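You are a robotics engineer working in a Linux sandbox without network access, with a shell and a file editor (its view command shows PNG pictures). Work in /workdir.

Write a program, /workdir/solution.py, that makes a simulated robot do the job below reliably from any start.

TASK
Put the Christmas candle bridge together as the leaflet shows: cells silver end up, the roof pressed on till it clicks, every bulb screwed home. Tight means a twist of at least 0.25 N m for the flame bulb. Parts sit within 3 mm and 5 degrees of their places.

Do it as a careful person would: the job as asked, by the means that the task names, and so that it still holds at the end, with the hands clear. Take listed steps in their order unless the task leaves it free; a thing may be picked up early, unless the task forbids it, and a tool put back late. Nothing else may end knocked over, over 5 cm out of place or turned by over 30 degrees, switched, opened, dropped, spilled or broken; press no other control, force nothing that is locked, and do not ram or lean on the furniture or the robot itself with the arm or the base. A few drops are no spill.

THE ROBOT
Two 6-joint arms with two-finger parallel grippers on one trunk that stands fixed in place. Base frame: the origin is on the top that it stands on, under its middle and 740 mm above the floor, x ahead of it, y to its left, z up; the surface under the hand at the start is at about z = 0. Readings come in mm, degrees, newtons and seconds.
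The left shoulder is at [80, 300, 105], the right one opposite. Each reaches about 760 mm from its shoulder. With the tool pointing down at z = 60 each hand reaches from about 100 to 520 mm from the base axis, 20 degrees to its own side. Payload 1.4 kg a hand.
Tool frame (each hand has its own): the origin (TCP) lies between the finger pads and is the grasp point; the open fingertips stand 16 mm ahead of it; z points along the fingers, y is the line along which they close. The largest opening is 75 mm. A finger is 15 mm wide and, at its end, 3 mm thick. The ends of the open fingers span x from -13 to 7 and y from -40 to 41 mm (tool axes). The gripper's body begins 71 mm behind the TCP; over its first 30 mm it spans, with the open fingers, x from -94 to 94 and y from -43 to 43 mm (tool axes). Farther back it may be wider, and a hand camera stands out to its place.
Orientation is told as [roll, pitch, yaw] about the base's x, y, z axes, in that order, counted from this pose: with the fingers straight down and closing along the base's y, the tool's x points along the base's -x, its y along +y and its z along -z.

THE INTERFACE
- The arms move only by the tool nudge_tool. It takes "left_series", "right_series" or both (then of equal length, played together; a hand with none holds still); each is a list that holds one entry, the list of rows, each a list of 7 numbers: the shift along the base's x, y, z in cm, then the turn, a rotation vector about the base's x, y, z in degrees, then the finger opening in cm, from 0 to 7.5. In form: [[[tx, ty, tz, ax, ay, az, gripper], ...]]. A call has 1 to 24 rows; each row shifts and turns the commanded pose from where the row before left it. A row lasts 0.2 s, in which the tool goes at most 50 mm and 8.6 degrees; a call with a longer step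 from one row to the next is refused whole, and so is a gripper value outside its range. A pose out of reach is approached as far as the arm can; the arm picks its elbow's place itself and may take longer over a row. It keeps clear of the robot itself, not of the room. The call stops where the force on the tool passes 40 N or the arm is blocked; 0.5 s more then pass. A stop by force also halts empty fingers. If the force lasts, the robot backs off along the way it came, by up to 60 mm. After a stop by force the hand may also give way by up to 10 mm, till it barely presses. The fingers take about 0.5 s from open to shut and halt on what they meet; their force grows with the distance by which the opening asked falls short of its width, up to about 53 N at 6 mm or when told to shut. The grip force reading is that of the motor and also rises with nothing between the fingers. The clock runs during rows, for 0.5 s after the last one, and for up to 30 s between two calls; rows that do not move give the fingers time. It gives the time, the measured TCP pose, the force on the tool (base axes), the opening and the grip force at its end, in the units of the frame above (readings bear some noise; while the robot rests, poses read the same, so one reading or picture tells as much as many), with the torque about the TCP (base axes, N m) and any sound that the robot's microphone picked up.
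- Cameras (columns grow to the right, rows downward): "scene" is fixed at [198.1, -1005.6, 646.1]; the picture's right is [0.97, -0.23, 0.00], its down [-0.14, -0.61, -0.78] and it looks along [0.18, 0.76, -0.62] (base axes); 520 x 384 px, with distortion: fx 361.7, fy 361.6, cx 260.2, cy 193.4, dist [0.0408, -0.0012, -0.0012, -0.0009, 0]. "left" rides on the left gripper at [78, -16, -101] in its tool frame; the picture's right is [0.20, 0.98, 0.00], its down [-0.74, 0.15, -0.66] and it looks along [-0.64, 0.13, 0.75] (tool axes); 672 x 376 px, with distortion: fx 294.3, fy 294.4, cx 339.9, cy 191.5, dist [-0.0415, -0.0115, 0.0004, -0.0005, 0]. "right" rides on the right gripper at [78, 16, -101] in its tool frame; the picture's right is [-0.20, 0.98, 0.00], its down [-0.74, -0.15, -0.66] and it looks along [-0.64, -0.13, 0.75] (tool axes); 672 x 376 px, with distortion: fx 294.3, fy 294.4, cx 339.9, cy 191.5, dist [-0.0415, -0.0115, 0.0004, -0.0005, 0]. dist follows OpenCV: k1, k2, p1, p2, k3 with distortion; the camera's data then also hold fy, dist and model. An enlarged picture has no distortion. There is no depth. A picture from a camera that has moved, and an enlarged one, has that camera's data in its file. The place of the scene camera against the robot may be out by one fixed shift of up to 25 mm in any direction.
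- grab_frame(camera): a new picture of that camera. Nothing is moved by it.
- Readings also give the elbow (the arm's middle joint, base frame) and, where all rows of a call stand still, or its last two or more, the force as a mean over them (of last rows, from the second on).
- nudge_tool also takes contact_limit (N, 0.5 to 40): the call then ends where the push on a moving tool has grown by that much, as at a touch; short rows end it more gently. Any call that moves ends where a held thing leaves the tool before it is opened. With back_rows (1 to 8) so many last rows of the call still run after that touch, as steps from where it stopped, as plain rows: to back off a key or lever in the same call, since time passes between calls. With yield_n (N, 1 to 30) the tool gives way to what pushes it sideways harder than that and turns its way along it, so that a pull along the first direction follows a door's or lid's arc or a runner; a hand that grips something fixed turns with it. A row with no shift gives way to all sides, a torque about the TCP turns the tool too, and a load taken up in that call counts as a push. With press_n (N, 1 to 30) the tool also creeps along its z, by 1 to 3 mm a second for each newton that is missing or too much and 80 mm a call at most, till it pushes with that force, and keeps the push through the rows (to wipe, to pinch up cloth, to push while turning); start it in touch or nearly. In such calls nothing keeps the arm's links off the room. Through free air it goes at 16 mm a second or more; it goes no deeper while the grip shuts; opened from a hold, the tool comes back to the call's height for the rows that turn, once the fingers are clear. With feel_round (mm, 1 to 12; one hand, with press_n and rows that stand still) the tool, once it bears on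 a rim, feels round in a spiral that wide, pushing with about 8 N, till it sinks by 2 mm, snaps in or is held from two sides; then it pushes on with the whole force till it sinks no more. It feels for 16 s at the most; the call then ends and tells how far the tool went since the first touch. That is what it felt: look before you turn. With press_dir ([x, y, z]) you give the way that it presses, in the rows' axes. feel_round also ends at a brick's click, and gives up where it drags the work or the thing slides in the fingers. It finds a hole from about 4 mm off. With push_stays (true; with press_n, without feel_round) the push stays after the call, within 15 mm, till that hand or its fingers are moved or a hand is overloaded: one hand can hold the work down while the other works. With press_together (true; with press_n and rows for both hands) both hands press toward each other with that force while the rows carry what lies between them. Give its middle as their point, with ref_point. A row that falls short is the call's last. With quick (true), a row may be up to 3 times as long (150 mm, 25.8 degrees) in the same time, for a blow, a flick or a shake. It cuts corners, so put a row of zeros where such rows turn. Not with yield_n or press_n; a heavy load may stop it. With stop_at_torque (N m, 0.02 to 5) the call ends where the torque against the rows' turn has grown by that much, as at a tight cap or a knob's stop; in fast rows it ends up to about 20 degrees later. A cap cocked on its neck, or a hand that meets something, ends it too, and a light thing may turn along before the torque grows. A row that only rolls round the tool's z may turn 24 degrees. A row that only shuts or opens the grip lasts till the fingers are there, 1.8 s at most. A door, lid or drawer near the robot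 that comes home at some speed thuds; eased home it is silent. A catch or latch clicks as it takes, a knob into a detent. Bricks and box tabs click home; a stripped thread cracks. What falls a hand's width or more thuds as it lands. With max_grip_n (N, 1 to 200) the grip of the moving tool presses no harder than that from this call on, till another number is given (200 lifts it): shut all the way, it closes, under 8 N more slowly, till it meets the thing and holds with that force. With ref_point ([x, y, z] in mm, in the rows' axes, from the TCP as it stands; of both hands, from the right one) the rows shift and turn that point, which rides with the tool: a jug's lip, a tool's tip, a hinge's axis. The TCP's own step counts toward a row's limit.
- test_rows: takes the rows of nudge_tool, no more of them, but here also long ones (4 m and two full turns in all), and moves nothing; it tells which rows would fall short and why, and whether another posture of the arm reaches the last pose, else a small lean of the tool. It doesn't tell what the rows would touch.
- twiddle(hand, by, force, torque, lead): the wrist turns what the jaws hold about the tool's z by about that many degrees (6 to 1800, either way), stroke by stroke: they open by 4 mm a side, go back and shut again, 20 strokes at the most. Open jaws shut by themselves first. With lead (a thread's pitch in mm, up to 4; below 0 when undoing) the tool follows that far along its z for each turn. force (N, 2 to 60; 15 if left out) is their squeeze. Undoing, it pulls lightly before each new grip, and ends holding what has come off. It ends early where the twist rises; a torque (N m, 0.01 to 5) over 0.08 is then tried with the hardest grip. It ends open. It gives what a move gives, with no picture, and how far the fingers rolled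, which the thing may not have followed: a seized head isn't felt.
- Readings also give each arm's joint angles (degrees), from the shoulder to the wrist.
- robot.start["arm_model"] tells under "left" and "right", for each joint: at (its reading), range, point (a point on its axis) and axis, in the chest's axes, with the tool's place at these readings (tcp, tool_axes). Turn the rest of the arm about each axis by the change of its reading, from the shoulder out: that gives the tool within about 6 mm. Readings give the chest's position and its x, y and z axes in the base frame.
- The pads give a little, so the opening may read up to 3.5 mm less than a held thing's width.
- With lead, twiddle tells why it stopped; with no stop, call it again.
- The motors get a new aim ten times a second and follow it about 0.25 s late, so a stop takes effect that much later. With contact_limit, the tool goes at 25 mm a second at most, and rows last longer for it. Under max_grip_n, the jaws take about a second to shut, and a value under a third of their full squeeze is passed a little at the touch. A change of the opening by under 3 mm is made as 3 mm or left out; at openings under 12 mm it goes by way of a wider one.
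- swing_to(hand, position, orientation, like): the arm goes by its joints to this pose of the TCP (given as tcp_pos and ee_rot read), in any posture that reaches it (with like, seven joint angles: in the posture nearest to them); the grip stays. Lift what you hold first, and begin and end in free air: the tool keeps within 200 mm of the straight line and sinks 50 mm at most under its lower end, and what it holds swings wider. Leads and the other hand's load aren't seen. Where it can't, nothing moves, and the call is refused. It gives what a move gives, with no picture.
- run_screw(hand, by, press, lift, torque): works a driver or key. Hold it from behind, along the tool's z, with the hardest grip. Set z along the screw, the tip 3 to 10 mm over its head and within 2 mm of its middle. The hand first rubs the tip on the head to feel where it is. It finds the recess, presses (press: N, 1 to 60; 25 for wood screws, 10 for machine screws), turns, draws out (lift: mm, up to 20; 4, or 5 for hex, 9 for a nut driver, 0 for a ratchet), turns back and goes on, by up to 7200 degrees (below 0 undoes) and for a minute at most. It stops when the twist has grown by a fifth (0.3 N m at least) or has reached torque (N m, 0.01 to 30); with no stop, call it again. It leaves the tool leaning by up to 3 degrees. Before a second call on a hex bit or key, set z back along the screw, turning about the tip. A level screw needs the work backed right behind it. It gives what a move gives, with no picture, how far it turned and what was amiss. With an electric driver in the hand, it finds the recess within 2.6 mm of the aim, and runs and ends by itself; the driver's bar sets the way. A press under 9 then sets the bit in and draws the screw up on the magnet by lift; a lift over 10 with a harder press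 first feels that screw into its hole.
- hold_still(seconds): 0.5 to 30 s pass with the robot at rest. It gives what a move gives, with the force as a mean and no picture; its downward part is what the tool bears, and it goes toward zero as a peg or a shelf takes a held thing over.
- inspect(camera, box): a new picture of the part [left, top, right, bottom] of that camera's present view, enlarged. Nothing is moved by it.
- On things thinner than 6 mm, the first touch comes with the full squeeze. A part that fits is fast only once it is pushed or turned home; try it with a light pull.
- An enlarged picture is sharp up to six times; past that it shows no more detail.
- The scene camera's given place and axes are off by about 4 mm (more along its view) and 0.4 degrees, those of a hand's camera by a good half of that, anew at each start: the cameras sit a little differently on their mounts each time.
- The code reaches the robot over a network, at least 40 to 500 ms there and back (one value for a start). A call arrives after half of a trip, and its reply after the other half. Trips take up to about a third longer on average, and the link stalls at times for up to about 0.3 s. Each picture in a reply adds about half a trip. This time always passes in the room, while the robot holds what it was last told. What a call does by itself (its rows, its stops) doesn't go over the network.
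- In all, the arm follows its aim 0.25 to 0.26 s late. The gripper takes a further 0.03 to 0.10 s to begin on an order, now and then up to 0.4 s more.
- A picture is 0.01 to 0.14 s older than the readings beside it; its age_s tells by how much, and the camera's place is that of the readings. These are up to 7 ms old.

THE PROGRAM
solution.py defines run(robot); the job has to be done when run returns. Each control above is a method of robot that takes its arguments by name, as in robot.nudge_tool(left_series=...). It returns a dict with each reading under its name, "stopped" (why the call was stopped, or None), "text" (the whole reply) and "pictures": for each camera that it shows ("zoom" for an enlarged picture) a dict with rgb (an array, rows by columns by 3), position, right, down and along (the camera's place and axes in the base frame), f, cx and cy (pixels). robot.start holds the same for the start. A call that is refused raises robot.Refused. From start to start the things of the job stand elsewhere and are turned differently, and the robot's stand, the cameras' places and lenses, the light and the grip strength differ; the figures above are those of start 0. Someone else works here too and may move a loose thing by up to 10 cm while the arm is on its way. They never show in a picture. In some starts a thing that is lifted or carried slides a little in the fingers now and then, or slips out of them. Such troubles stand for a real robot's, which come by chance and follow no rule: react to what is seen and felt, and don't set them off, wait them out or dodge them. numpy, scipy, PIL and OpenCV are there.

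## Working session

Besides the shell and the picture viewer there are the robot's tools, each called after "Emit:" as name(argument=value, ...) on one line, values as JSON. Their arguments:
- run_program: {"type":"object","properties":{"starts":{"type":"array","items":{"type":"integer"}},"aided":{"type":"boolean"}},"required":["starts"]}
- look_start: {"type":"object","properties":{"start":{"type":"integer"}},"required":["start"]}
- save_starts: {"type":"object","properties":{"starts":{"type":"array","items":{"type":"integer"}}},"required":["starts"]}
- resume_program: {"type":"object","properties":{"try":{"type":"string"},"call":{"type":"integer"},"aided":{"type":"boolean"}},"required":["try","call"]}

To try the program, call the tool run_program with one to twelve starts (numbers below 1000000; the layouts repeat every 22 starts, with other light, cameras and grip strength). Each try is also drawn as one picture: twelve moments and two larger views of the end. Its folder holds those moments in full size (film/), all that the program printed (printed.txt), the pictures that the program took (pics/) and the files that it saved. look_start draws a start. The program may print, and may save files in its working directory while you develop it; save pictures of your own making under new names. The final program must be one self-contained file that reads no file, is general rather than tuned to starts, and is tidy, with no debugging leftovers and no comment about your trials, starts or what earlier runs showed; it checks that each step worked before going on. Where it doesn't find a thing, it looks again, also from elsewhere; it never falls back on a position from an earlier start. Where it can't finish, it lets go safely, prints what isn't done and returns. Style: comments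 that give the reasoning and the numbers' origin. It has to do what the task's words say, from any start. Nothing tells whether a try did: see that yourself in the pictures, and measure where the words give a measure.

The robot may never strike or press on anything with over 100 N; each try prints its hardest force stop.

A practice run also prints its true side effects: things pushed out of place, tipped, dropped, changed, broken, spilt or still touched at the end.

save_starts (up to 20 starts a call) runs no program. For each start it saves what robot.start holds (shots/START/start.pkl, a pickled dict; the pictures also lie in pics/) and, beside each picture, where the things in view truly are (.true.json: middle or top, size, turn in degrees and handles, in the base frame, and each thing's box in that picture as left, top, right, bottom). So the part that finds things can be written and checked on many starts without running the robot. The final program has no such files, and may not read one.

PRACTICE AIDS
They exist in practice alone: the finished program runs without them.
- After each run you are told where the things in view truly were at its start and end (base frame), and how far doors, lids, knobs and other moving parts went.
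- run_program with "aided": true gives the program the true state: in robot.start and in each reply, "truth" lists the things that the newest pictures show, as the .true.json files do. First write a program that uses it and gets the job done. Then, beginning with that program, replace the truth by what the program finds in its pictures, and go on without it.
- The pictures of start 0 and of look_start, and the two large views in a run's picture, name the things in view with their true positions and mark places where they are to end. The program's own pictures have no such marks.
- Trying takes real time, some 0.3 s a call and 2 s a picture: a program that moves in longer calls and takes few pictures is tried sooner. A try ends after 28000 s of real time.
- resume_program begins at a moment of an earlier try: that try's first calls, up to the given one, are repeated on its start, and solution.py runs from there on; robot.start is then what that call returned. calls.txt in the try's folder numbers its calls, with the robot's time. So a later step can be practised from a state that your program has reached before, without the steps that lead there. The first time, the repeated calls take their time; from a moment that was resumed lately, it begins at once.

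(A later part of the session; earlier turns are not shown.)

View /workdir/tmp/a.png

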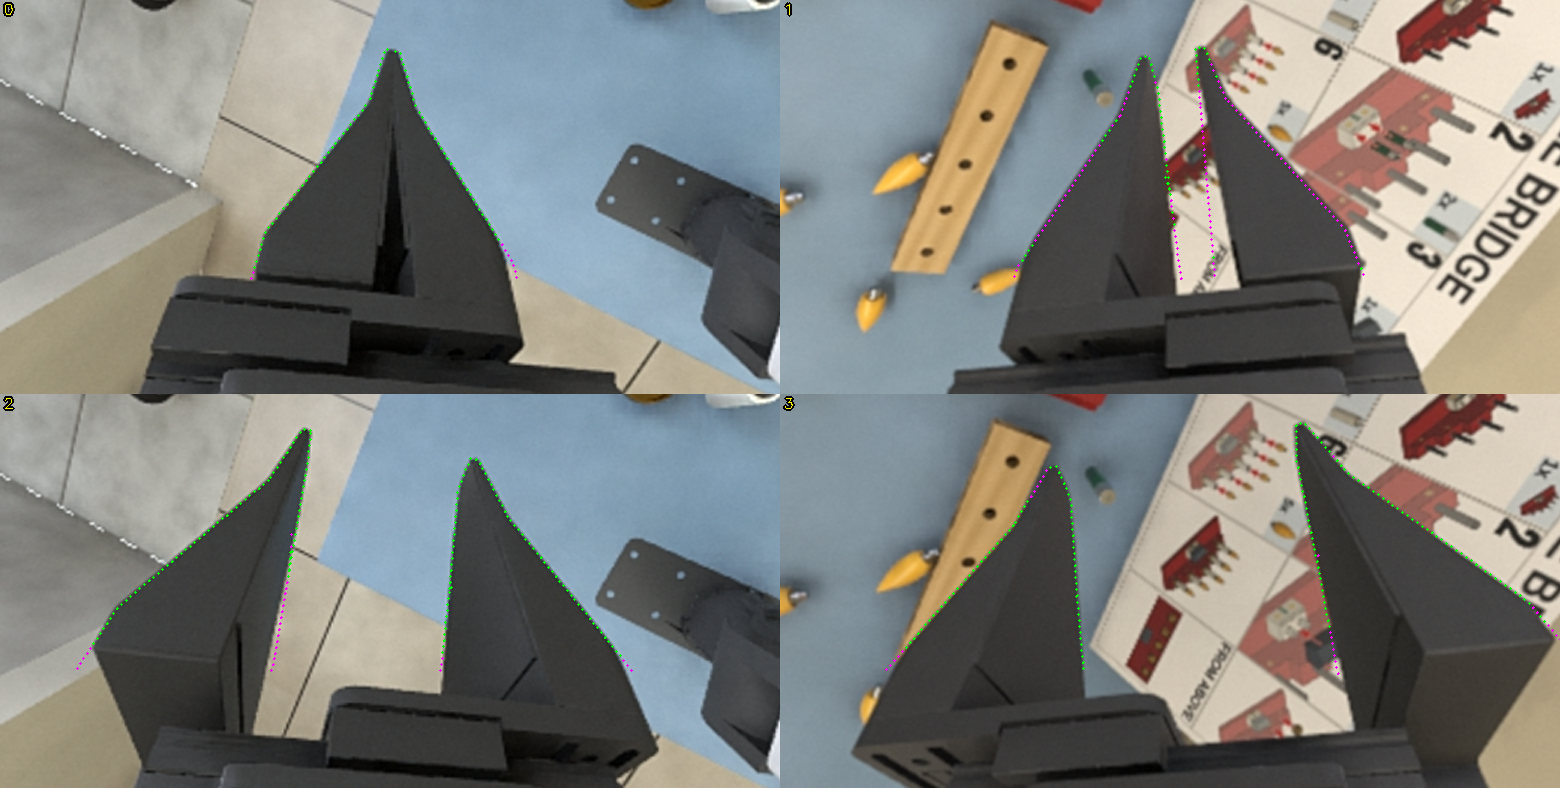

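```bash
cd /workdir && ls && wc -l src/*.py && ls tmp runs
```

```text
__pycache__
build.sh
dev.py
kin.py
pics
py
runs
shapefit.py
shots
solution.py
src
start0
tmp
tools.py
truth.py
  167 src/a_base.py
  276 src/b_track.py
   55 src/c_things.py
  498 total
runs:
002_start1
004_start1
005_start7
006_start1
006_start10
006_start12
006_start20
006_start4
006_start6
007_start16
007_start6
007_start7
008_start20
008_start6

tmp:
a.png
b.png
bridges.pkl
cal1.py
cal2.py
cal3.py
cal4.py
cal5.py
cal6.py
collect.py
fing.py
fit0.py
fit16.pkl
fit6.pkl
fit7.pkl
obs.pkl
room.py
survey.py
t1.py
```

```bash
cd /workdir && cat src/a_base.py
```

```text
import math

import cv2
import numpy as np
from scipy.optimize import least_squares
from scipy.spatial import ConvexHull

cv2.setNumThreads(1)
HANDS = ("left", "right")
EX, EY, EZ = np.eye(3)
DEG = math.pi / 180


# ---------------------------------------------------------------- geometry (mm, radians)

def rot(v):
    return cv2.Rodrigues(np.asarray(v, float))[0]


def rotvec(R):
    """The rotation vector of R; written out because OpenCV rounds tiny turns to nothing."""
    v = np.array([R[2, 1] - R[1, 2], R[0, 2] - R[2, 0], R[1, 0] - R[0, 1]]) / 2
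    s, c = np.linalg.norm(v), (np.trace(R) - 1) / 2
    if c < -0.9:
        return cv2.Rodrigues(np.ascontiguousarray(R))[0].ravel()
    return v * (math.atan2(s, c) / s if s > 1e-9 else 1.0)


def pose(p=(0, 0, 0), R=None):
    T = np.eye(4)
    T[:3, 3] = p
    if R is not None:
        T[:3, :3] = R
    return T


def inv(T):
    return pose(-T[:3, :3].T @ T[:3, 3], T[:3, :3].T)


def apply(T, X):
    return np.asarray(X, float) @ T[:3, :3].T + T[:3, 3]


def unit(v):
    v = np.asarray(v, float)
    return v / max(np.linalg.norm(v), 1e-12)


def norm(v):
    return float(np.linalg.norm(v))


def angle(a, b):
    return math.atan2(norm(np.cross(a, b)), float(np.dot(a, b)))


def wrap(a):
    return (a + math.pi) % (2 * math.pi) - math.pi


def turn_between(a, b):
    """The smallest rotation that takes direction a to direction b."""
    n = np.cross(a, b)
    if norm(n) < 1e-9:
        n = np.cross(a, EX if abs(a[0]) < 0.9 else EY)
    return rot(unit(n) * angle(a, b))


def shifted(T, d):
    return pose(T[:3, 3] + d, T[:3, :3])


def turned(T, v, about):
    """T turned by the rotation vector v about a point."""
    R = rot(v)
    return pose(about + R @ (T[:3, 3] - about), R @ T[:3, :3])


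def gap(A, B):
    """The shift and the rotation vector that lead from pose A to pose B."""
    return B[:3, 3] - A[:3, 3], rotvec(B[:3, :3] @ A[:3, :3].T)


def blend(A, B, s):
    d, w = gap(A, B)
    return pose(A[:3, 3] + s * d, rot(s * w) @ A[:3, :3])


DOWN = np.diag([-1.0, 1.0, -1.0])


def tool_axes(heading, lean=0.0, side=0.0):
    """Tool axes: the camera looks toward `heading`, and the fingers lean that way from straight down."""
    return rot(EZ * heading) @ rot(EX * side) @ rot(-EY * lean) @ DOWN


def read_pose(reply, hand):
    roll, pitch, yaw = np.radians(reply[hand + "_ee_rot"])
    return pose(reply[hand + "_tcp_pos"], rot(EZ * yaw) @ rot(EY * pitch) @ rot(EX * roll) @ DOWN)


# ---------------------------------------------------------------- kinematics

class Chain:
    """One arm's kinematics. The link lengths are those of robot.start["arm_model"] folded back to zero angles."""
    SHOULDER, UPPER, FORE, WRIST, REACH, OFFSET = 20.0, 264.0, (-60.0, 245.0), 74.0, 166.3, 44.0

    def __init__(self, start, hand):
        model = start["arm_model"][hand]
        self.sign = 1.0 if hand == "right" else -1.0
        self.foot = np.array([*model["point"][0][:2], start["chest position"][2]]).round()
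        self.limits = np.radians(np.delete(np.array(model["range"], float), 2, axis=0))

    def frames(self, q):
        """Tool pose, and a point on and the direction of each joint axis."""
        s = self.sign
        out = np.array([math.cos(s * q[0]), math.sin(s * q[0]), 0.0])
        n = np.array([-out[1], out[0], 0.0])

        def tipped(a):
            return out * math.sin(a) + EZ * math.cos(a), out * math.cos(a) - EZ * math.sin(a)

        shoulder = self.foot + self.SHOULDER * out
        elbow = shoulder + self.UPPER * tipped(q[1])[0]
        u, v = tipped(q[1] + q[2])
        wrist = elbow + self.FORE[1] * u + self.FORE[0] * v
        u, v = tipped(q[1] + q[2] + q[3])
        centre = wrist + self.WRIST * u
        z = u * math.sin(q[4]) + s * n * math.cos(q[4])
        w = np.array([z[1] * v[2] - z[2] * v[1], z[2] * v[0] - z[0] * v[2], z[0] * v[1] - z[1] * v[0]])
        c6, s6 = math.cos(q[5]), s * math.sin(q[5])
        x, y = v * c6 + w * s6, w * c6 - v * s6
        T = np.eye(4)
        T[:3, 0], T[:3, 1], T[:3, 2], T[:3, 3] = x, y, z, centre + self.REACH * z + self.OFFSET * x
        return (T, np.array([self.foot, shoulder, elbow, wrist, centre, centre]),
                np.array([s * EZ, n, n, n, s * v, s * z]))

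    def forward(self, q):
        return self.frames(q)[0]

    def inverse(self, T):
        """Joint angles with the elbow up, or None where the wrist cannot get there; limits are not checked."""
        s = self.sign
        x, z = T[:3, 0], T[:3, 2]
        centre = T[:3, 3] - self.REACH * z - self.OFFSET * x - self.foot
        q1 = math.atan2(centre[1], centre[0])
        c, d = math.cos(q1), math.sin(q1)
        z_out, z_n = z[0] * c + z[1] * d, -z[0] * d + z[1] * c
        pitch = math.atan2(z_out, z[2]) % (2 * math.pi)
        q5 = math.atan2(math.hypot(z_out, z[2]), s * z_n)
        r = math.hypot(centre[0], centre[1]) - self.WRIST * math.sin(pitch) - self.SHOULDER
        h = centre[2] - self.WRIST * math.cos(pitch)
        fore = math.hypot(*self.FORE)
        bend = (r * r + h * h - self.UPPER ** 2 - fore ** 2) / (2 * self.UPPER * fore)
        if abs(bend) > 1:
            return None
        bend = math.acos(bend)
        q2 = math.atan2(r, h) - math.atan2(fore * math.sin(bend), self.UPPER + fore * math.cos(bend))
        q3 = bend - math.atan2(*self.FORE)
        v = (c * math.cos(pitch), d * math.cos(pitch), -math.sin(pitch))
        q6 = s * math.atan2(-(T[0, 1] * v[0] + T[1, 1] * v[1] + T[2, 1] * v[2]), x[0] * v[0] + x[1] * v[1] + x[2] * v[2])
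        return np.array([s * q1, q2, q3, wrap(pitch - q2 - q3), q5, q6])


def joints(reply, hand):
    return np.radians(np.delete(np.array(reply[hand + "_joint angles"], float), 2))
```

```bash
cd /workdir && cat src/b_track.py src/c_things.py; cat dev.py build.sh py tools.py
```

```text
# ---------------------------------------------------------------- shapes

class Solid:
    """A convex piece of a thing: corners for its outline, faces for what it hides."""

    def __init__(self, corners, colour=None, coarse=None):
        self.corners, self.colour = np.array(corners, float), colour
        faces = ConvexHull(self.corners if coarse is None else coarse).equations
        self.faces = np.unique(faces.round(4), axis=0)
        self.centre = (self.corners.min(0) + self.corners.max(0)) / 2
        self.radius = np.linalg.norm(self.corners - self.centre, axis=1).max()

    def hides(self, eye, X):
        """Which points lie behind this solid by more than 1 mm, seen from the eye."""
        ray = X - eye
        rate, room = ray @ self.faces[:, :3].T, -(self.faces[:, :3] @ eye + self.faces[:, 3])
        t = room / np.where(np.abs(rate) < 1e-9, 1e-9, rate)
        enter, leave = np.where(rate < 0, t, 0).max(1), np.where(rate >= 0, t, 9).min(1)
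        return (enter < leave) & (enter < 1 - 1.0 / np.linalg.norm(ray, axis=1))

    def distance(self, X):
        """A lower bound of the points' distance from the solid; below zero inside."""
        return (X @ self.faces[:, :3].T + self.faces[:, 3]).max(-1)


class Rim:
    """The round mouth of a hole, seen from the side that `facing` points to along z."""

    def __init__(self, centre, radius, colour, facing=1):
        self.centre, self.radius, self.colour, self.facing = np.array(centre, float), radius, colour, facing
        self.corners = ring(radius, 0, 32) + centre


def ring(radius, z, n):
    a = np.arange(n) * 2 * math.pi / n
    return np.c_[radius * np.cos(a), radius * np.sin(a), np.full(n, float(z))]


def lathe(profile, colour=None, at=(0, 0, 0)):
    """A turned solid from (radius, z) pairs."""
    fine, coarse = (np.vstack([ring(r, z, n) for r, z in profile]) + at for n in (40, 12))
    return Solid(fine, colour, coarse)


def block(lo, hi, colour=None, bevel=0.0):
    lo, hi = np.array(lo, float), np.array(hi, float)
    signs = np.array([[i, j, k] for i in (-1, 1) for j in (-1, 1) for k in (-1, 1)])
    sharp = (lo + hi) / 2 + signs * (hi - lo) / 2
    if not bevel:
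        return Solid(sharp, colour)
    fan = np.array([unit([i, j, k]) for i in (0, 1) for j in (0, 1) for k in (0, 1) if i + j + k])
    return Solid(np.vstack([c + bevel * s * (fan - 1) for c, s in zip(sharp, signs)]), colour, sharp)


# ---------------------------------------------------------------- pictures

def feature(rgb, colour):
    """A measure that is higher on a thing of this colour than on what surrounds it; ratios, so light matters little."""
    r, g, b = rgb[..., 0] + 4, rgb[..., 1] + 4, rgb[..., 2] + 4
    if colour == "red":
        return np.clip((1 - np.maximum(g, b) / r - 0.3) / 0.3, 0, 1)
    if colour == "dark":
        return -np.log(np.maximum(np.maximum(r, g), b))
    if colour == "white":
        return np.log(np.minimum(np.minimum(r, g), b)) - 3 * np.clip(b / r - 1, 0, 0.3)
    if colour == "yellow":
        return np.clip((1 - b / g - 0.05) / 0.6, -0.2, 1)
    if colour == "wood":
        return np.clip((1 - b / g + 0.15) / 0.45, 0, 1)
    if colour == "green":
        return np.clip((1 - r / g - 0.15) / 0.4, 0, 1)
    return -np.clip(np.abs(np.log(b / r)) / 0.35, 0, 1.5)


class Picture:
    """An undistorted picture; T is the camera's pose (right, down, along) as well as it is known."""
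    maps = {}

    def __init__(self, data):
        rgb = np.ascontiguousarray(data["rgb"])
        self.h, self.w = rgb.shape[:2]
        self.f, self.c = float(data["f"]), np.array([data["cx"], data["cy"]], float)
        if "dist" in data:
            key = (self.w, self.f, *self.c, *data["dist"])
            if key not in self.maps:
                K, flat = ([[self.f, 0, self.c[0]], [0, fy, self.c[1]], [0, 0, 1]] for fy in (data["fy"], self.f))
                self.maps[key] = cv2.initUndistortRectifyMap(np.array(K), np.array(data["dist"], float), None,
                                                             np.array(flat), (self.w, self.h), cv2.CV_32FC1)
            rgb = cv2.remap(rgb, *self.maps[key], cv2.INTER_CUBIC, borderMode=cv2.BORDER_REPLICATE)
        self.rgb = rgb.astype(np.float32)
        u, _, v = np.linalg.svd(np.array([data["right"], data["down"], data["along"]], float).T)
        self.given = pose(data["position"], u @ v)
        self.T = self.given
        self.covered = np.zeros((self.h, self.w), np.uint8)

    def pixels(self, C):
        return self.c + self.f * C[..., :2] / np.maximum(C[..., 2:], 1.0)

    def project(self, X):
        return self.pixels(apply(inv(self.T), X))

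    def rays(self, uv):
        d = (np.asarray(uv, float) - self.c) / self.f
        return np.concatenate([d, np.ones_like(d[..., :1])], -1) @ self.T[:3, :3].T

    def on_level(self, uv, z):
        d = self.rays(uv)
        return self.T[:3, 3] + d * (z - self.T[2, 3]) / np.minimum(d[..., 2:], -1e-3)

    def shows(self, uv, border=3):
        """Which pixels lie in the picture and are not covered by the hand's own fingers."""
        u, v = np.round(uv[..., 0]).astype(int), np.round(uv[..., 1]).astype(int)
        ok = (u >= border) & (v >= border) & (u < self.w - border) & (v < self.h - border)
        return ok & (self.covered[np.clip(v, 0, self.h - 1), np.clip(u, 0, self.w - 1)] == 0)

    def outline(self, corners, T):
        """The outline of a convex solid at pose T, as points in the camera's axes; None if it is out of sight."""
        C = apply(inv(self.T) @ T, corners)
        near = 0.3 * np.linalg.norm(C, axis=1).min() + 1
        front = C[:, 2] > near
        if front.sum() < 3:
            return None
        if not front.all():
            a, b = C[front][::1 + front.sum() // 30, None], C[~front][None, ::1 + (~front).sum() // 30]
            cut = a + (b - a) * (a[..., 2:] - near) / (a[..., 2:] - b[..., 2:])
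            C = np.vstack([C[front], cut.reshape(-1, 3)])
        uv = self.pixels(C)
        if (uv.max(0) < 0).any() or (uv.min(0) > (self.w, self.h)).any():
            return None
        return C[cv2.convexHull(uv.astype(np.float32), returnPoints=False).ravel()]

    def paint(self, mask, solids, T, value=1):
        for s in solids:
            C = self.outline(s.corners, T) if isinstance(s, Solid) else None
            if C is not None:
                cv2.fillConvexPoly(mask, np.round(self.pixels(C).clip(-8e3, 8e3) * 8).astype(np.int32), value, shift=3)
        return mask

    def blank(self):
        return np.zeros((self.h, self.w), np.uint8)


# ---------------------------------------------------------------- fitting a model's edges to pictures

def edge_points(pic, pieces, T, others, spacing):
    """Points (thing's axes), outward normals (picture) and colours of the edges that the camera can see."""
    to_thing = inv(T) @ pic.T
    eye = to_thing[:3, 3]
    found, polygons = [], {}
    for k, s in enumerate(pieces):
        if isinstance(s, Rim) and s.facing * unit(eye - s.centre)[2] < 0.25:
            continue
        C = pic.outline(s.corners, T) if s.colour else None
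        if C is None or len(C) < 3:
            continue
        uv = pic.pixels(C)
        if isinstance(s, Solid):
            polygons[k] = uv
        side = np.roll(uv, -1, 0) - uv
        length = np.linalg.norm(side, axis=1) + 1e-9
        ends = np.cumsum(length)
        at = np.arange(spacing / 2, ends[-1], min(spacing, ends[-1] / 16))
        i = np.searchsorted(ends, at)
        j = (i + 1) % len(C)
        t = (1 - (ends[i] - at) / length[i])[:, None]
        t = t * C[i, 2:] / (t * C[i, 2:] + (1 - t) * C[j, 2:])
        P, n = C[i] + t * (C[j] - C[i]), np.c_[side[i, 1], -side[i, 0]] / length[i, None]
        p = pic.pixels(P)
        ok = pic.shows(p + 2 * n) & pic.shows(p - 2 * n)
        found.append((apply(to_thing, P[ok]), p[ok], n[ok], np.full(ok.sum(), k)))
    if not found:
        return np.zeros((0, 3)), np.zeros((0, 2)), np.zeros((0, 2)), np.zeros(0, int)
    X, uv, n, owner = (np.concatenate(a) for a in zip(*found))
    keep = np.ones(len(X), bool)
    # An outline in front of another piece of its own colour does not show.
    for colour in {pieces[k].colour for k in polygons}:
        same = [k for k in polygons if pieces[k].colour == colour]
        if len(same) > 1:
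            mask = pic.blank()
            for k in same:
                cv2.fillConvexPoly(mask, np.round(polygons[k].clip(-8e3, 8e3) * 8).astype(np.int32), 1, shift=3)
            u, v = np.round(uv + 2.5 * n).astype(int).clip(0, (pic.w - 1, pic.h - 1)).T
            keep &= ~(np.isin(owner, same) & (mask[v, u] > 0))
    for solids, S in [(pieces, T), *others]:
        M = inv(S) @ T
        e, Y = apply(M, eye), apply(M, X)
        rays = (Y - e) / np.linalg.norm(Y - e, axis=1)[:, None]
        for k, s in enumerate(solids):
            if isinstance(s, Solid):
                d = s.centre - e
                near = keep & (d @ d - (rays @ d) ** 2 < s.radius ** 2)
                if solids is pieces:
                    near &= owner != k
                if near.any():
                    keep[near] = ~s.hides(e, Y[near])
    return X[keep], uv[keep], n[keep], owner[keep]


def find_edges(pic, uv, n, colours, reach):
    """For each point, how far along its normal the colour's edge lies, and whether one was found."""
    steps = np.arange(-reach - 3, reach + 4)
    at = (uv[:, None] + steps[None, :, None] * n[:, None]).astype(np.float32)
    along = np.c_[-n[:, 1], n[:, 0]].astype(np.float32)[:, None]
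    rgb = sum(cv2.remap(pic.rgb, at + k * along, None, cv2.INTER_LINEAR, borderMode=cv2.BORDER_REPLICATE)
              for k in (-1, 0, 1)) / 3
    F = np.zeros(rgb.shape[:2], np.float32)
    for colour in set(colours):
        rows = colours == colour
        F[rows] = feature(rgb[rows], colour)
    fall = np.minimum((F[:, 1:-5] + F[:, 2:-4] - F[:, 4:-2] - F[:, 5:-1]) / 2, 0.9) + 0.05 * (F[:, 2:-4] - F[:, 4:-2])
    fall = fall * pic.shows(at[:, 5:-1]) * pic.shows(at[:, 1:-5])
    best = np.argmax(fall * (1 - 0.5 * (steps[3:-3] / (reach + 1)) ** 2), 1)
    rows = np.arange(len(uv))
    # The share of the inner colour in the pixels across the edge places it to a fraction of a pixel.
    window = rgb[rows[:, None], best[:, None] + np.arange(7)]
    inner, outer = window[:, :2].mean(1), window[:, 5:].mean(1)
    step = inner - outer
    share = np.einsum("nkc,nc->nk", window[:, 1:6] - outer[:, None], step) / ((step * step).sum(1)[:, None] + 1e-3)
    good = (fall[rows, best] > 0.17) & (np.linalg.norm(step, axis=1) > 10)
    return best - reach - 2.5 + share.clip(-0.1, 1.1).sum(1), good


class Fit:
    """A fitted pose: info is the inverse covariance of (shift, turn about the thing's origin) in base axes."""

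    def __init__(self, T, info, hits, total):
        self.T, self.info, self.hits, self.total = T, info, hits, total
        self.share = hits / max(total, 1)


def fit_edges(views, pieces, T, prior, reaches, spacing=5.0):
    """Move a model until its edges lie on those in the pictures.

    views holds (picture, what else stands in it); prior is the inverse covariance of the pose given;
    reaches are the search widths in pixels, from coarse to fine."""
    start = T
    names = np.array([str(s.colour) for s in pieces])
    info, hits, total = np.zeros((6, 6)), 0, 0
    for reach in reaches:
        J, miss, total = [], [], 0
        for pic, others in views:
            X, uv, n, owner = edge_points(pic, pieces, T, others, spacing)
            total += len(X)
            if len(X) == 0:
                continue
            d, good = find_edges(pic, uv, n, names[owner], reach)
            arm = X[good] @ T[:3, :3].T
            C = apply(inv(pic.T), arm + T[:3, 3])
            g = np.c_[n[good], -(n[good] * C[:, :2]).sum(1) / C[:, 2]] * pic.f / C[:, 2:] @ pic.T[:3, :3].T
            J.append(np.c_[g, np.cross(arm, g)])
            miss.append(d[good])
        if sum(len(m) for m in miss) < 6:
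            return Fit(T, np.zeros((6, 6)), 0, total)
        J, miss = np.vstack(J), np.concatenate(miss)
        away = np.concatenate(gap(start, T))
        move = np.zeros(6)
        for scale in np.geomspace(reach, max(0.2 * reach, 0.6), 5):
            r = miss - J @ move
            # Neighbouring edge points share their errors, so many count for little more than forty.
            w = 1 / (1 + (r / scale) ** 2) ** 2 / max(0.4, 0.1 * reach) ** 2 / (1 + len(r) / 40)
            info = (J * w[:, None]).T @ J
            move = np.linalg.solve(info + prior, J.T @ (w * miss) - prior @ away)
        T = pose(T[:3, 3] + move[:3], rot(move[3:]) @ T[:3, :3])
        hits = int((np.abs(miss - J @ move) < 1.3).sum())
    return Fit(T, info, hits, total)


def spread(shift, turn, R=None):
    """An inverse covariance from standard errors (mm, degrees), which are along the axes R if given."""
    S = np.diag(1 / np.r_[np.ones(3) * shift, np.ones(3) * turn * DEG] ** 2)
    if R is None:
        return S
    B = np.kron(np.eye(2), R)
    return B @ S @ B.T


# ---------------------------------------------------------------- the things (sizes measured from pictures, mm)

# The bridge's axes: origin on the table under the middle post, x away from the cottage, y along the row.
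PITCH, POST_RADIUS, POST_LENGTH = 72.0, 7.0, 66.0
STEPS = [np.array([0.0, k * PITCH, 86.0 - 24.0 * abs(k)]) for k in range(-2, 3)]
COTTAGE_X, EAVES, LIP = -70.0, 42.0, 50.0
CELL_HOLES = [np.array([COTTAGE_X, y, LIP]) for y in (-16.0, 16.0)]

PLATE = [block((-96.8, -188.8, 0), (29.1, 188.8, 16), "red", 1.5)]
BLOCKS = [block((-23.3, y - 35.3, 13), (23.3, y + 35.3, z), "red", 1.5) for _, y, z in STEPS]
POSTS = [[lathe([(6.95, 0), (6.95, POST_LENGTH)], "dark", s), Rim(s + EZ * POST_LENGTH, 5.5, "dark")] for s in STEPS]
WALLS = [block((COTTAGE_X - 20.9, -33.9, 16), (COTTAGE_X + 20.9, 33.9, EAVES), "white")]
COTTAGE_TOP = [block((COTTAGE_X - 17.5, -30.4, EAVES), (COTTAGE_X + 17.5, 30.4, LIP), "white")]
HOLE_RIMS = [Rim(c, 7.5, "dark") for c in CELL_HOLES]
BARE_BRIDGE = PLATE + BLOCKS + sum(POSTS, []) + WALLS + COTTAGE_TOP + HOLE_RIMS


def on_table(x, y, yaw=0.0):
    return pose((x, y, 0), rot(EZ * yaw))


def yaw_of(T):
    return math.atan2(T[1, 0], T[0, 0])


def find_bridge(pic):
    """The bridge's pose from one picture without a prior, and how well it explains the picture (0 to 1)."""
    red = feature(pic.rgb, "red") > 0.5
    blue = pic.rgb[..., 2] > 1.12 * pic.rgb[..., 0] + 4
    # Red speaks for the bridge and bare table against it; anything else may be an arm in front of it.
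    votes = np.where(red, 1.0, np.where(blue, -1.0, -0.1)).astype(np.float32) * (pic.covered == 0)
    joined = cv2.morphologyEx(red.astype(np.uint8), cv2.MORPH_CLOSE, np.ones((3, 3), np.uint8))
    count, _, stats, centres = cv2.connectedComponentsWithStats(joined)
    best, best_score = None, 0.0
    for blob in 1 + np.argsort(-stats[1:, cv2.CC_STAT_AREA])[:3]:
        X = pic.on_level(centres[blob], 30)
        if norm(X[:2]) > 900 or stats[blob, cv2.CC_STAT_AREA] < 30:
            continue
        span = int(min(130 * pic.f / norm(X - pic.T[:3, 3]), 150))
        field = cv2.copyMakeBorder(votes, span, span, span, span, cv2.BORDER_CONSTANT, value=0)
        for yaw in np.arange(-90, 91, 6) * DEG:
            T = on_table(X[0], X[1], yaw) @ pose((25, 0, 0))
            shape = pic.paint(pic.blank(), PLATE + BLOCKS, T)
            shape = pic.paint(shape.astype(np.float32), WALLS + COTTAGE_TOP, T, -1.0)
            u, v, w, h = cv2.boundingRect((shape != 0).astype(np.uint8))
            if w * h == 0:
                continue
            match = cv2.matchTemplate(field[v:v + h + 2 * span, u:u + w + 2 * span], shape[v:v + h, u:u + w], cv2.TM_CCORR)
            _, score, _, (du, dv) = cv2.minMaxLoc(match)
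            score /= np.abs(shape).sum()
            if score > best_score:
                best, best_score = shifted(T, pic.on_level(centres[blob] + (du - span, dv - span), 30) - X), score
    return best, best_score
import sys,pickle,json,glob,os,time,re
import numpy as np, cv2
np.set_printoptions(suppress=True,linewidth=200,precision=2)
from tools import sheet
def load(*names):
    g={}
    exec(compile(''.join(open(f'/workdir/src/{n}.py').read() for n in names),'lib','exec'),g)
    return g
def loadpic(path):
    d=json.load(open(path[:-4]+'.json')); d['rgb']=cv2.cvtColor(cv2.imread(path),cv2.COLOR_BGR2RGB); return d
def overlay(g,pic,items,k=1,others=(),check=True):
    im=cv2.resize(cv2.cvtColor(pic.rgb.clip(0,255).astype(np.uint8),cv2.COLOR_RGB2BGR),None,fx=k,fy=k,interpolation=cv2.INTER_CUBIC)
    for pieces,T in items:
        X,uv,n,o=g['edge_points'](pic,pieces,T,others,4)
        if not len(X): continue
        d,good=g['find_edges'](pic,uv,n,np.array([str(s.colour) for s in pieces])[o],3)
        for p,a,b in zip(uv,d,good):
            cv2.circle(im,tuple(np.round(((p+.5)*k-.5)*8).astype(int).tolist()),8,(0,255,0) if b and abs(a)<1.3 else (255,0,255),-1,shift=3)
    return im
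#!/bin/bash
# usage: build.sh file... -> solution.py
cat "$@" > /workdir/solution.py; python3 -m py_compile /workdir/solution.py
#!/bin/bash
cd /workdir; OMP_NUM_THREADS=1 OPENBLAS_NUM_THREADS=1 PYTHONPATH=/workdir:/workdir/tmp:$PYTHONPATH exec python3 "$@"
import cv2, numpy as np, sys
def sheet(paths, out, cols=3, scale=1.0, labels=None):
    ims=[cv2.imread(p) if isinstance(p,str) else p for p in paths]
    h=max(i.shape[0] for i in ims); w=max(i.shape[1] for i in ims)
    rows=(len(ims)+cols-1)//cols
    S=np.zeros((rows*h,cols*w,3),np.uint8)
    for k,i in enumerate(ims):
        i=i.copy()
        lab=labels[k] if labels else (paths[k] if isinstance(paths[k],str) else str(k))
        cv2.putText(i,str(lab)[-40:],(3,14),0,0.5,(0,0,0),3);cv2.putText(i,str(lab)[-40:],(3,14),0,0.5,(0,255,255),1)
        S[k//cols*h:k//cols*h+i.shape[0],k%cols*w:k%cols*w+i.shape[1]]=i
    if scale!=1: S=cv2.resize(S,None,fx=scale,fy=scale,interpolation=cv2.INTER_AREA if scale<1 else cv2.INTER_CUBIC)
    cv2.imwrite(out,S)
if __name__=='__main__':
    sheet(sys.argv[4:],sys.argv[1],int(sys.argv[2]),float(sys.argv[3]))
```

View /workdir/start0/pics/000_scene.png

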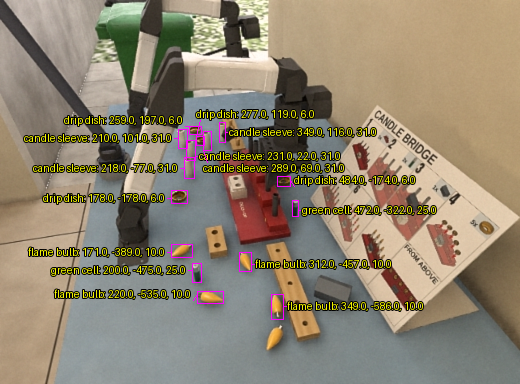

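```bash
cd /workdir && cat truth.py; ./py truth.py 2>&1 | head -60; cat tmp/survey.py; ls runs/008_start6 runs/008_start6/pics | head -40
```

```text
import json,glob,sys
for s in range(0,24):
    T={}
    for f in glob.glob(f'shots/{s}/pics/*.true.json'):
        for t in json.load(open(f))['things']:
            T[(t['name'],tuple(t['centre']))]=t
    print('---',s)
    for n in sorted(set(k[0] for k in T)):
        print('  ',n,' '.join(f"({t['centre'][0]:.0f},{t['centre'][1]:.0f},{t['centre'][2]:.0f}"+(f" t{t['tilt']} y{t['yaw']:.0f})" if t['tilt'] else ')') for k,t in T.items() if k[0]==n))
--- 0
   candle sleeve (231,22,31) (349,116,31) (289,69,31) (210,101,31) (218,-77,31)
   drip dish (259,197,6) (602,72,6) (277,119,6) (178,-178,6) (484,-174,6)
   flame bulb (349,-586,10 t90 y82) (312,-457,10 t90 y-82) (171,-389,10 t90 y-153) (220,-535,10 t90 y-28)
   green cell (472,-322,25) (200,-475,25)
--- 1
   candle sleeve (361,-95,22 t68 y-130) (359,220,31) (315,115,31) (259,19,31) (244,106,43)
   drip dish (255,120,6) (131,151,6) (579,-99,6) (556,-3,6) (187,81,6)
   flame bulb (433,-703,10 t90 y-25) (390,-809,10 t90 y150) (426,-615,10 t90 y-91) (236,-715,10 t90 y36)
   green cell (197,-235,25) (167,-486,30)
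--- 2
   candle sleeve (328,340,10 t90 y55) (278,430,31) (449,378,31) (174,466,31) (192,313,31)
   drip dish (287,371,6) (453,471,6) (270,239,6) (232,-13,6) (119,-74,6)
   flame bulb (269,-270,10 t90 y-149) (349,-396,10 t90 y-1) (411,-519,10 t90 y-66) (229,-248,10 t90 y7)
   green cell (285,51,25) (329,-492,25)
--- 3
   candle sleeve (314,320,31) (278,442,31) (452,339,31) (269,337,31) (339,587,31)
   drip dish (551,459,6) (523,325,6) (213,395,6) (113,184,6) (260,178,6)
   flame bulb (433,-127,10 t90 y118) (443,-395,10 t90 y11) (456,-319,10 t90 y125) (290,-374,10 t90 y10)
   green cell (250,129,25) (323,-214,25)
--- 4
   candle sleeve (85,86,18 t106 y48) (269,-77,31) (303,25,31) (211,85,31) (192,9,31)
   drip dish (298,95,6) (116,73,6) (532,161,6) (250,-255,6) (195,-135,6)
   flame bulb (463,-661,10 t90 y12) (482,-471,10 t90 y-117) (178,-604,10 t90 y79) (347,-538,10 t90 y-114)
   green cell (194,-290,25) (292,-593,25)
--- 5
   candle sleeve (565,71,31) (375,37,43) (375,316,31) (229,114,31)
   drip dish (299,280,6) (76,112,6) (465,284,6) (570,40,6) (223,56,6)
   flame bulb (182,-379,10 t90 y45) (377,-682,10 t90 y-23) (388,-741,10 t90 y-162) (319,-449,10 t90 y155) (458,-700,10 t90 y-51)
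   green cell (128,-111,25) (246,-271,25)
--- 6
   candle sleeve (221,396,31) (465,291,31) (476,207,31) (209,-15,31) (217,302,31)
   drip dish (213,450,6) (173,58,6) (539,110,6) (318,248,6) (213,188,6)
   flame bulb (356,-568,10 t90 y-88) (265,-462,10 t90 y-151) (461,-529,10 t90 y30) (347,-416,10 t90 y-125)
   green cell (201,-58,25) (465,-294,25)
--- 7
   candle sleeve (333,53,31) (249,94,31) (193,-89,31) (459,156,31) (451,75,31)
   drip dish (262,169,6) (262,-260,6) (146,130,6) (383,239,6) (262,-75,6)
   flame bulb (301,-747,10 t90 y-89) (283,-628,10 t90 y-42) (445,-686,10 t90 y-131) (335,-540,10 t90 y-40)
   green cell (188,-305,25) (154,-429,25)
--- 8
   candle sleeve (379,400,31) (450,135,10 t90 y-96) (206,78,31) (187,397,31) (169,253,31)
   cottage roof (308,-551,21)
   drip dish (605,270,6) (289,434,6) (288,239,6) (93,68,6) (245,20,6)
   flame bulb (413,-595,10 t90 y-63) (450,-466,10 t90 y-25) (464,-561,10 t90 y-169) (339,-351,10 t90 y-77) (480,-378,10 t90 y-1)
--- 9
   candle sleeve (259,-148,31) (451,122,10 t90 y93) (468,65,31) (259,-214,31) (257,81,31)
   drip dish (228,145,6) (591,-10,6) (493,167,6) (214,-332,6) (234,-18,6)
   flame bulb (195,-598,10 t90 y159) (203,-539,10 t90 y104) (286,-365,10 t90 y80) (487,-693,10 t90 y-66)
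   green cell (182,-246,25) (207,-413,25)
--- 10
   candle sleeve (274,538,31) (367,256,23 t67 y-36) (212,423,31) (255,110,19 t106 y79) (433,494,31)
   drip dish (461,279,6) (193,572,6) (258,295,6) (223,106,6)
   flame bulb (277,-376,10 t90 y-21) (365,-486,10 t90 y177) (319,-410,10 t90 y30) (441,-462,10 t90 y-81) (466,-389,10 t90 y8)
   green cell (258,-19,25) (201,-309,25)
--- 11
   candle sleeve (378,-64,43) (486,-186,31) (436,2,31) (265,77,43) (276,-63,31)
   drip dish (343,276,6) (284,147,6) (251,-122,6) (183,-42,6) (261,61,6)
   flame bulb (347,-687,10 t90 y155) (435,-547,10 t90 y133) (264,-720,10 t90 y9) (263,-606,10 t90 y112)
   green cell (167,-306,25) (255,-785,25)

import pickle
def run(robot):
    st={'r':robot.start}; ch={h:Chain(robot.start,h) for h in HANDS}; log=[]; truth=[]
    def play(paths,g,still):
        R={}
        for h,Ts in paths.items():
            R[h]=[[*(gap(A,B)[0]/10),*np.degrees(gap(A,B)[1]),g] for A,B in zip(Ts,Ts[1:])]
        n=max(map(len,R.values()))+still
        for h in R: R[h]+=[[0,0,0,0,0,0,g]]*(n-len(R[h]))
        for i in range(0,n,24):
            st['r']=robot.nudge_tool(**{h+'_series':[R[h][i:i+24]] for h in R})
            if st['r']['stopped']: print('STOP',st['r']['stopped'])
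            for k in st['r']:
                if 'reach' in k or 'clear' in k: print(k,st['r'][k][:100])
    def jpath(h,q1):
        q0=joints(st['r'],h)
        for n in range(1,200):
            Ts=[ch[h].forward(q0+(q1-q0)*s) for s in np.linspace(0,1,n+1)]
            if all(norm(gap(A,B)[0])<48 and norm(gap(A,B)[1])<8.4*DEG for A,B in zip(Ts,Ts[1:])): return Ts
    def snap(h,tag):
        r=robot.grab_frame(camera=h); truth.extend(r.get('truth',[]))
        log.append(dict(hand=h,tag=tag,pic=r['pictures'][h],r={k:v for k,v in st['r'].items() if k!='pictures'}))
    P={}
    for h in HANDS:
        T=read_pose(st['r'],h); q=joints(st['r'],h); out=rot(EZ*ch[h].sign*q[0])
        P[h]=[pose(T[:3,3]+[0,0,12*i],rot(out@-EY*3.2*i*DEG)@T[:3,:3]) for i in range(11)]
    play(P,7.5,0)
    A=lambda a:[a,-15,92,84,62,90]; B=lambda a:[a,-15,92,84,118,-90]; C=lambda a,b:[a,-22,90,b,90,0]; D=lambda a:[a,5,74,80,70,50]; E=lambda a:[a,-35,108,78,108,-45]
    seq=[A(a) for a in (45,20,-5,-30,-55,-80,-105)]+[C(-35,84)]+[B(a) for a in (-45,-15,15,45,75)]+[E(45),C(35,76),D(0)]
    for k in range(len(seq)):
        play({'right':jpath('right',np.radians(seq[k])),'left':jpath('left',np.radians(seq[(k+7)%len(seq)]))},0,3)
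        for h in HANDS: snap(h,'view')
    if robot.start['pictures']['scene']['f'] in (384.3,378.5):
        for g in (1.5,3,5,7.5):
            play({h:[] for h in HANDS},g,5)
            for h in HANDS: snap(h,'gap')
    pickle.dump(dict(log=log,truth=truth,start=robot.start),open('log.pkl','wb'))
runs/008_start6:
calls.txt
film
film.png
log.pkl
pics
printed.txt
solution.py

runs/008_start6/pics:
000_left.json
000_left.png
000_right.json
000_right.png
000_scene.json
000_scene.png
004_left.json
004_left.png
005_right.json
005_right.png
007_left.json
007_left.png
008_right.json
008_right.png
011_left.json
011_left.png
012_right.json
012_right.png
015_left.json
015_left.png
016_right.json
016_right.png
018_left.json
018_left.png
019_right.json
019_right.png
022_left.json
022_left.png
023_right.json
023_right.png
```

```bash
cd /workdir && python3 tools.py tmp/a.png 3 0.8 $(ls runs/008_start6/pics/0[0-3]*_{left,right}.png | sed -n '2,30p' | head -18) ; cat shots/8/pics/000_scene.true.json | head -c 1500; ls pics
```

```text
{"time_s": 0.0, "things": [{"name": "drip dish", "centre": [605.0, 270.0, 6.0], "size": [42.0, 40.0, 12.0], "yaw": 52.0, "tilt": 0, "foot_top_z": [0.0, 12.0], "box": [263, 155, 271, 160]}, {"name": "candle sleeve", "centre": [379.0, 400.0, 31.0], "size": [22.0, 22.0, 62.0], "yaw": -76.0, "tilt": 0, "foot_top_z": [0.0, 62.0], "box": [215, 148, 220, 160]}, {"name": "drip dish", "centre": [289.0, 434.0, 6.0], "size": [42.0, 40.0, 12.0], "yaw": 103.0, "tilt": 0, "foot_top_z": [0.0, 12.0], "box": [196, 156, 204, 162]}, {"name": "candle sleeve", "centre": [450.0, 135.0, 10.0], "size": [22.0, 22.0, 62.0], "yaw": -96.0, "tilt": 90, "foot_top_z": [-4.0, 24.0]}, {"name": "drip dish", "centre": [288.0, 239.0, 6.0], "size": [42.0, 40.0, 12.0], "yaw": 76.0, "tilt":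 0, "foot_top_z": [0.0, 12.0], "box": [212, 175, 220, 181]}, {"name": "candle sleeve", "centre": [206.0, 78.0, 31.0], "size": [22.0, 22.0, 62.0], "yaw": -171.0, "tilt": 0, "foot_top_z": [0.0, 62.0], "box": [212, 189, 218, 203]}, {"name": "drip dish", "centre": [93.0, 68.0, 6.0], "size": [42.0, 40.0, 12.0], "yaw": -72.0, "tilt": 0, "foot_top_z": [0.0, 12.0], "box": [189, 205, 198, 213]}, {"name": "candle sleeve", "centre": [187.0, 397.0, 31.0], "size": [22.0, 22.0, 62.0], "yaw": -52.0, "tilt": 0, "foot_top_z": [0.0, 62.0], "box": [181, 158, 187, 170]}, {"name": "drip dish", "centre": [245.0, 20.0, 6.0], "size": [42.0, 40.0, 12.0], "yaw": 113.0, "tilt": 0, "foot_top_z": [0.0, 12.0], "box": [223, 201, 232, 208]}, {"name": "candle s
```

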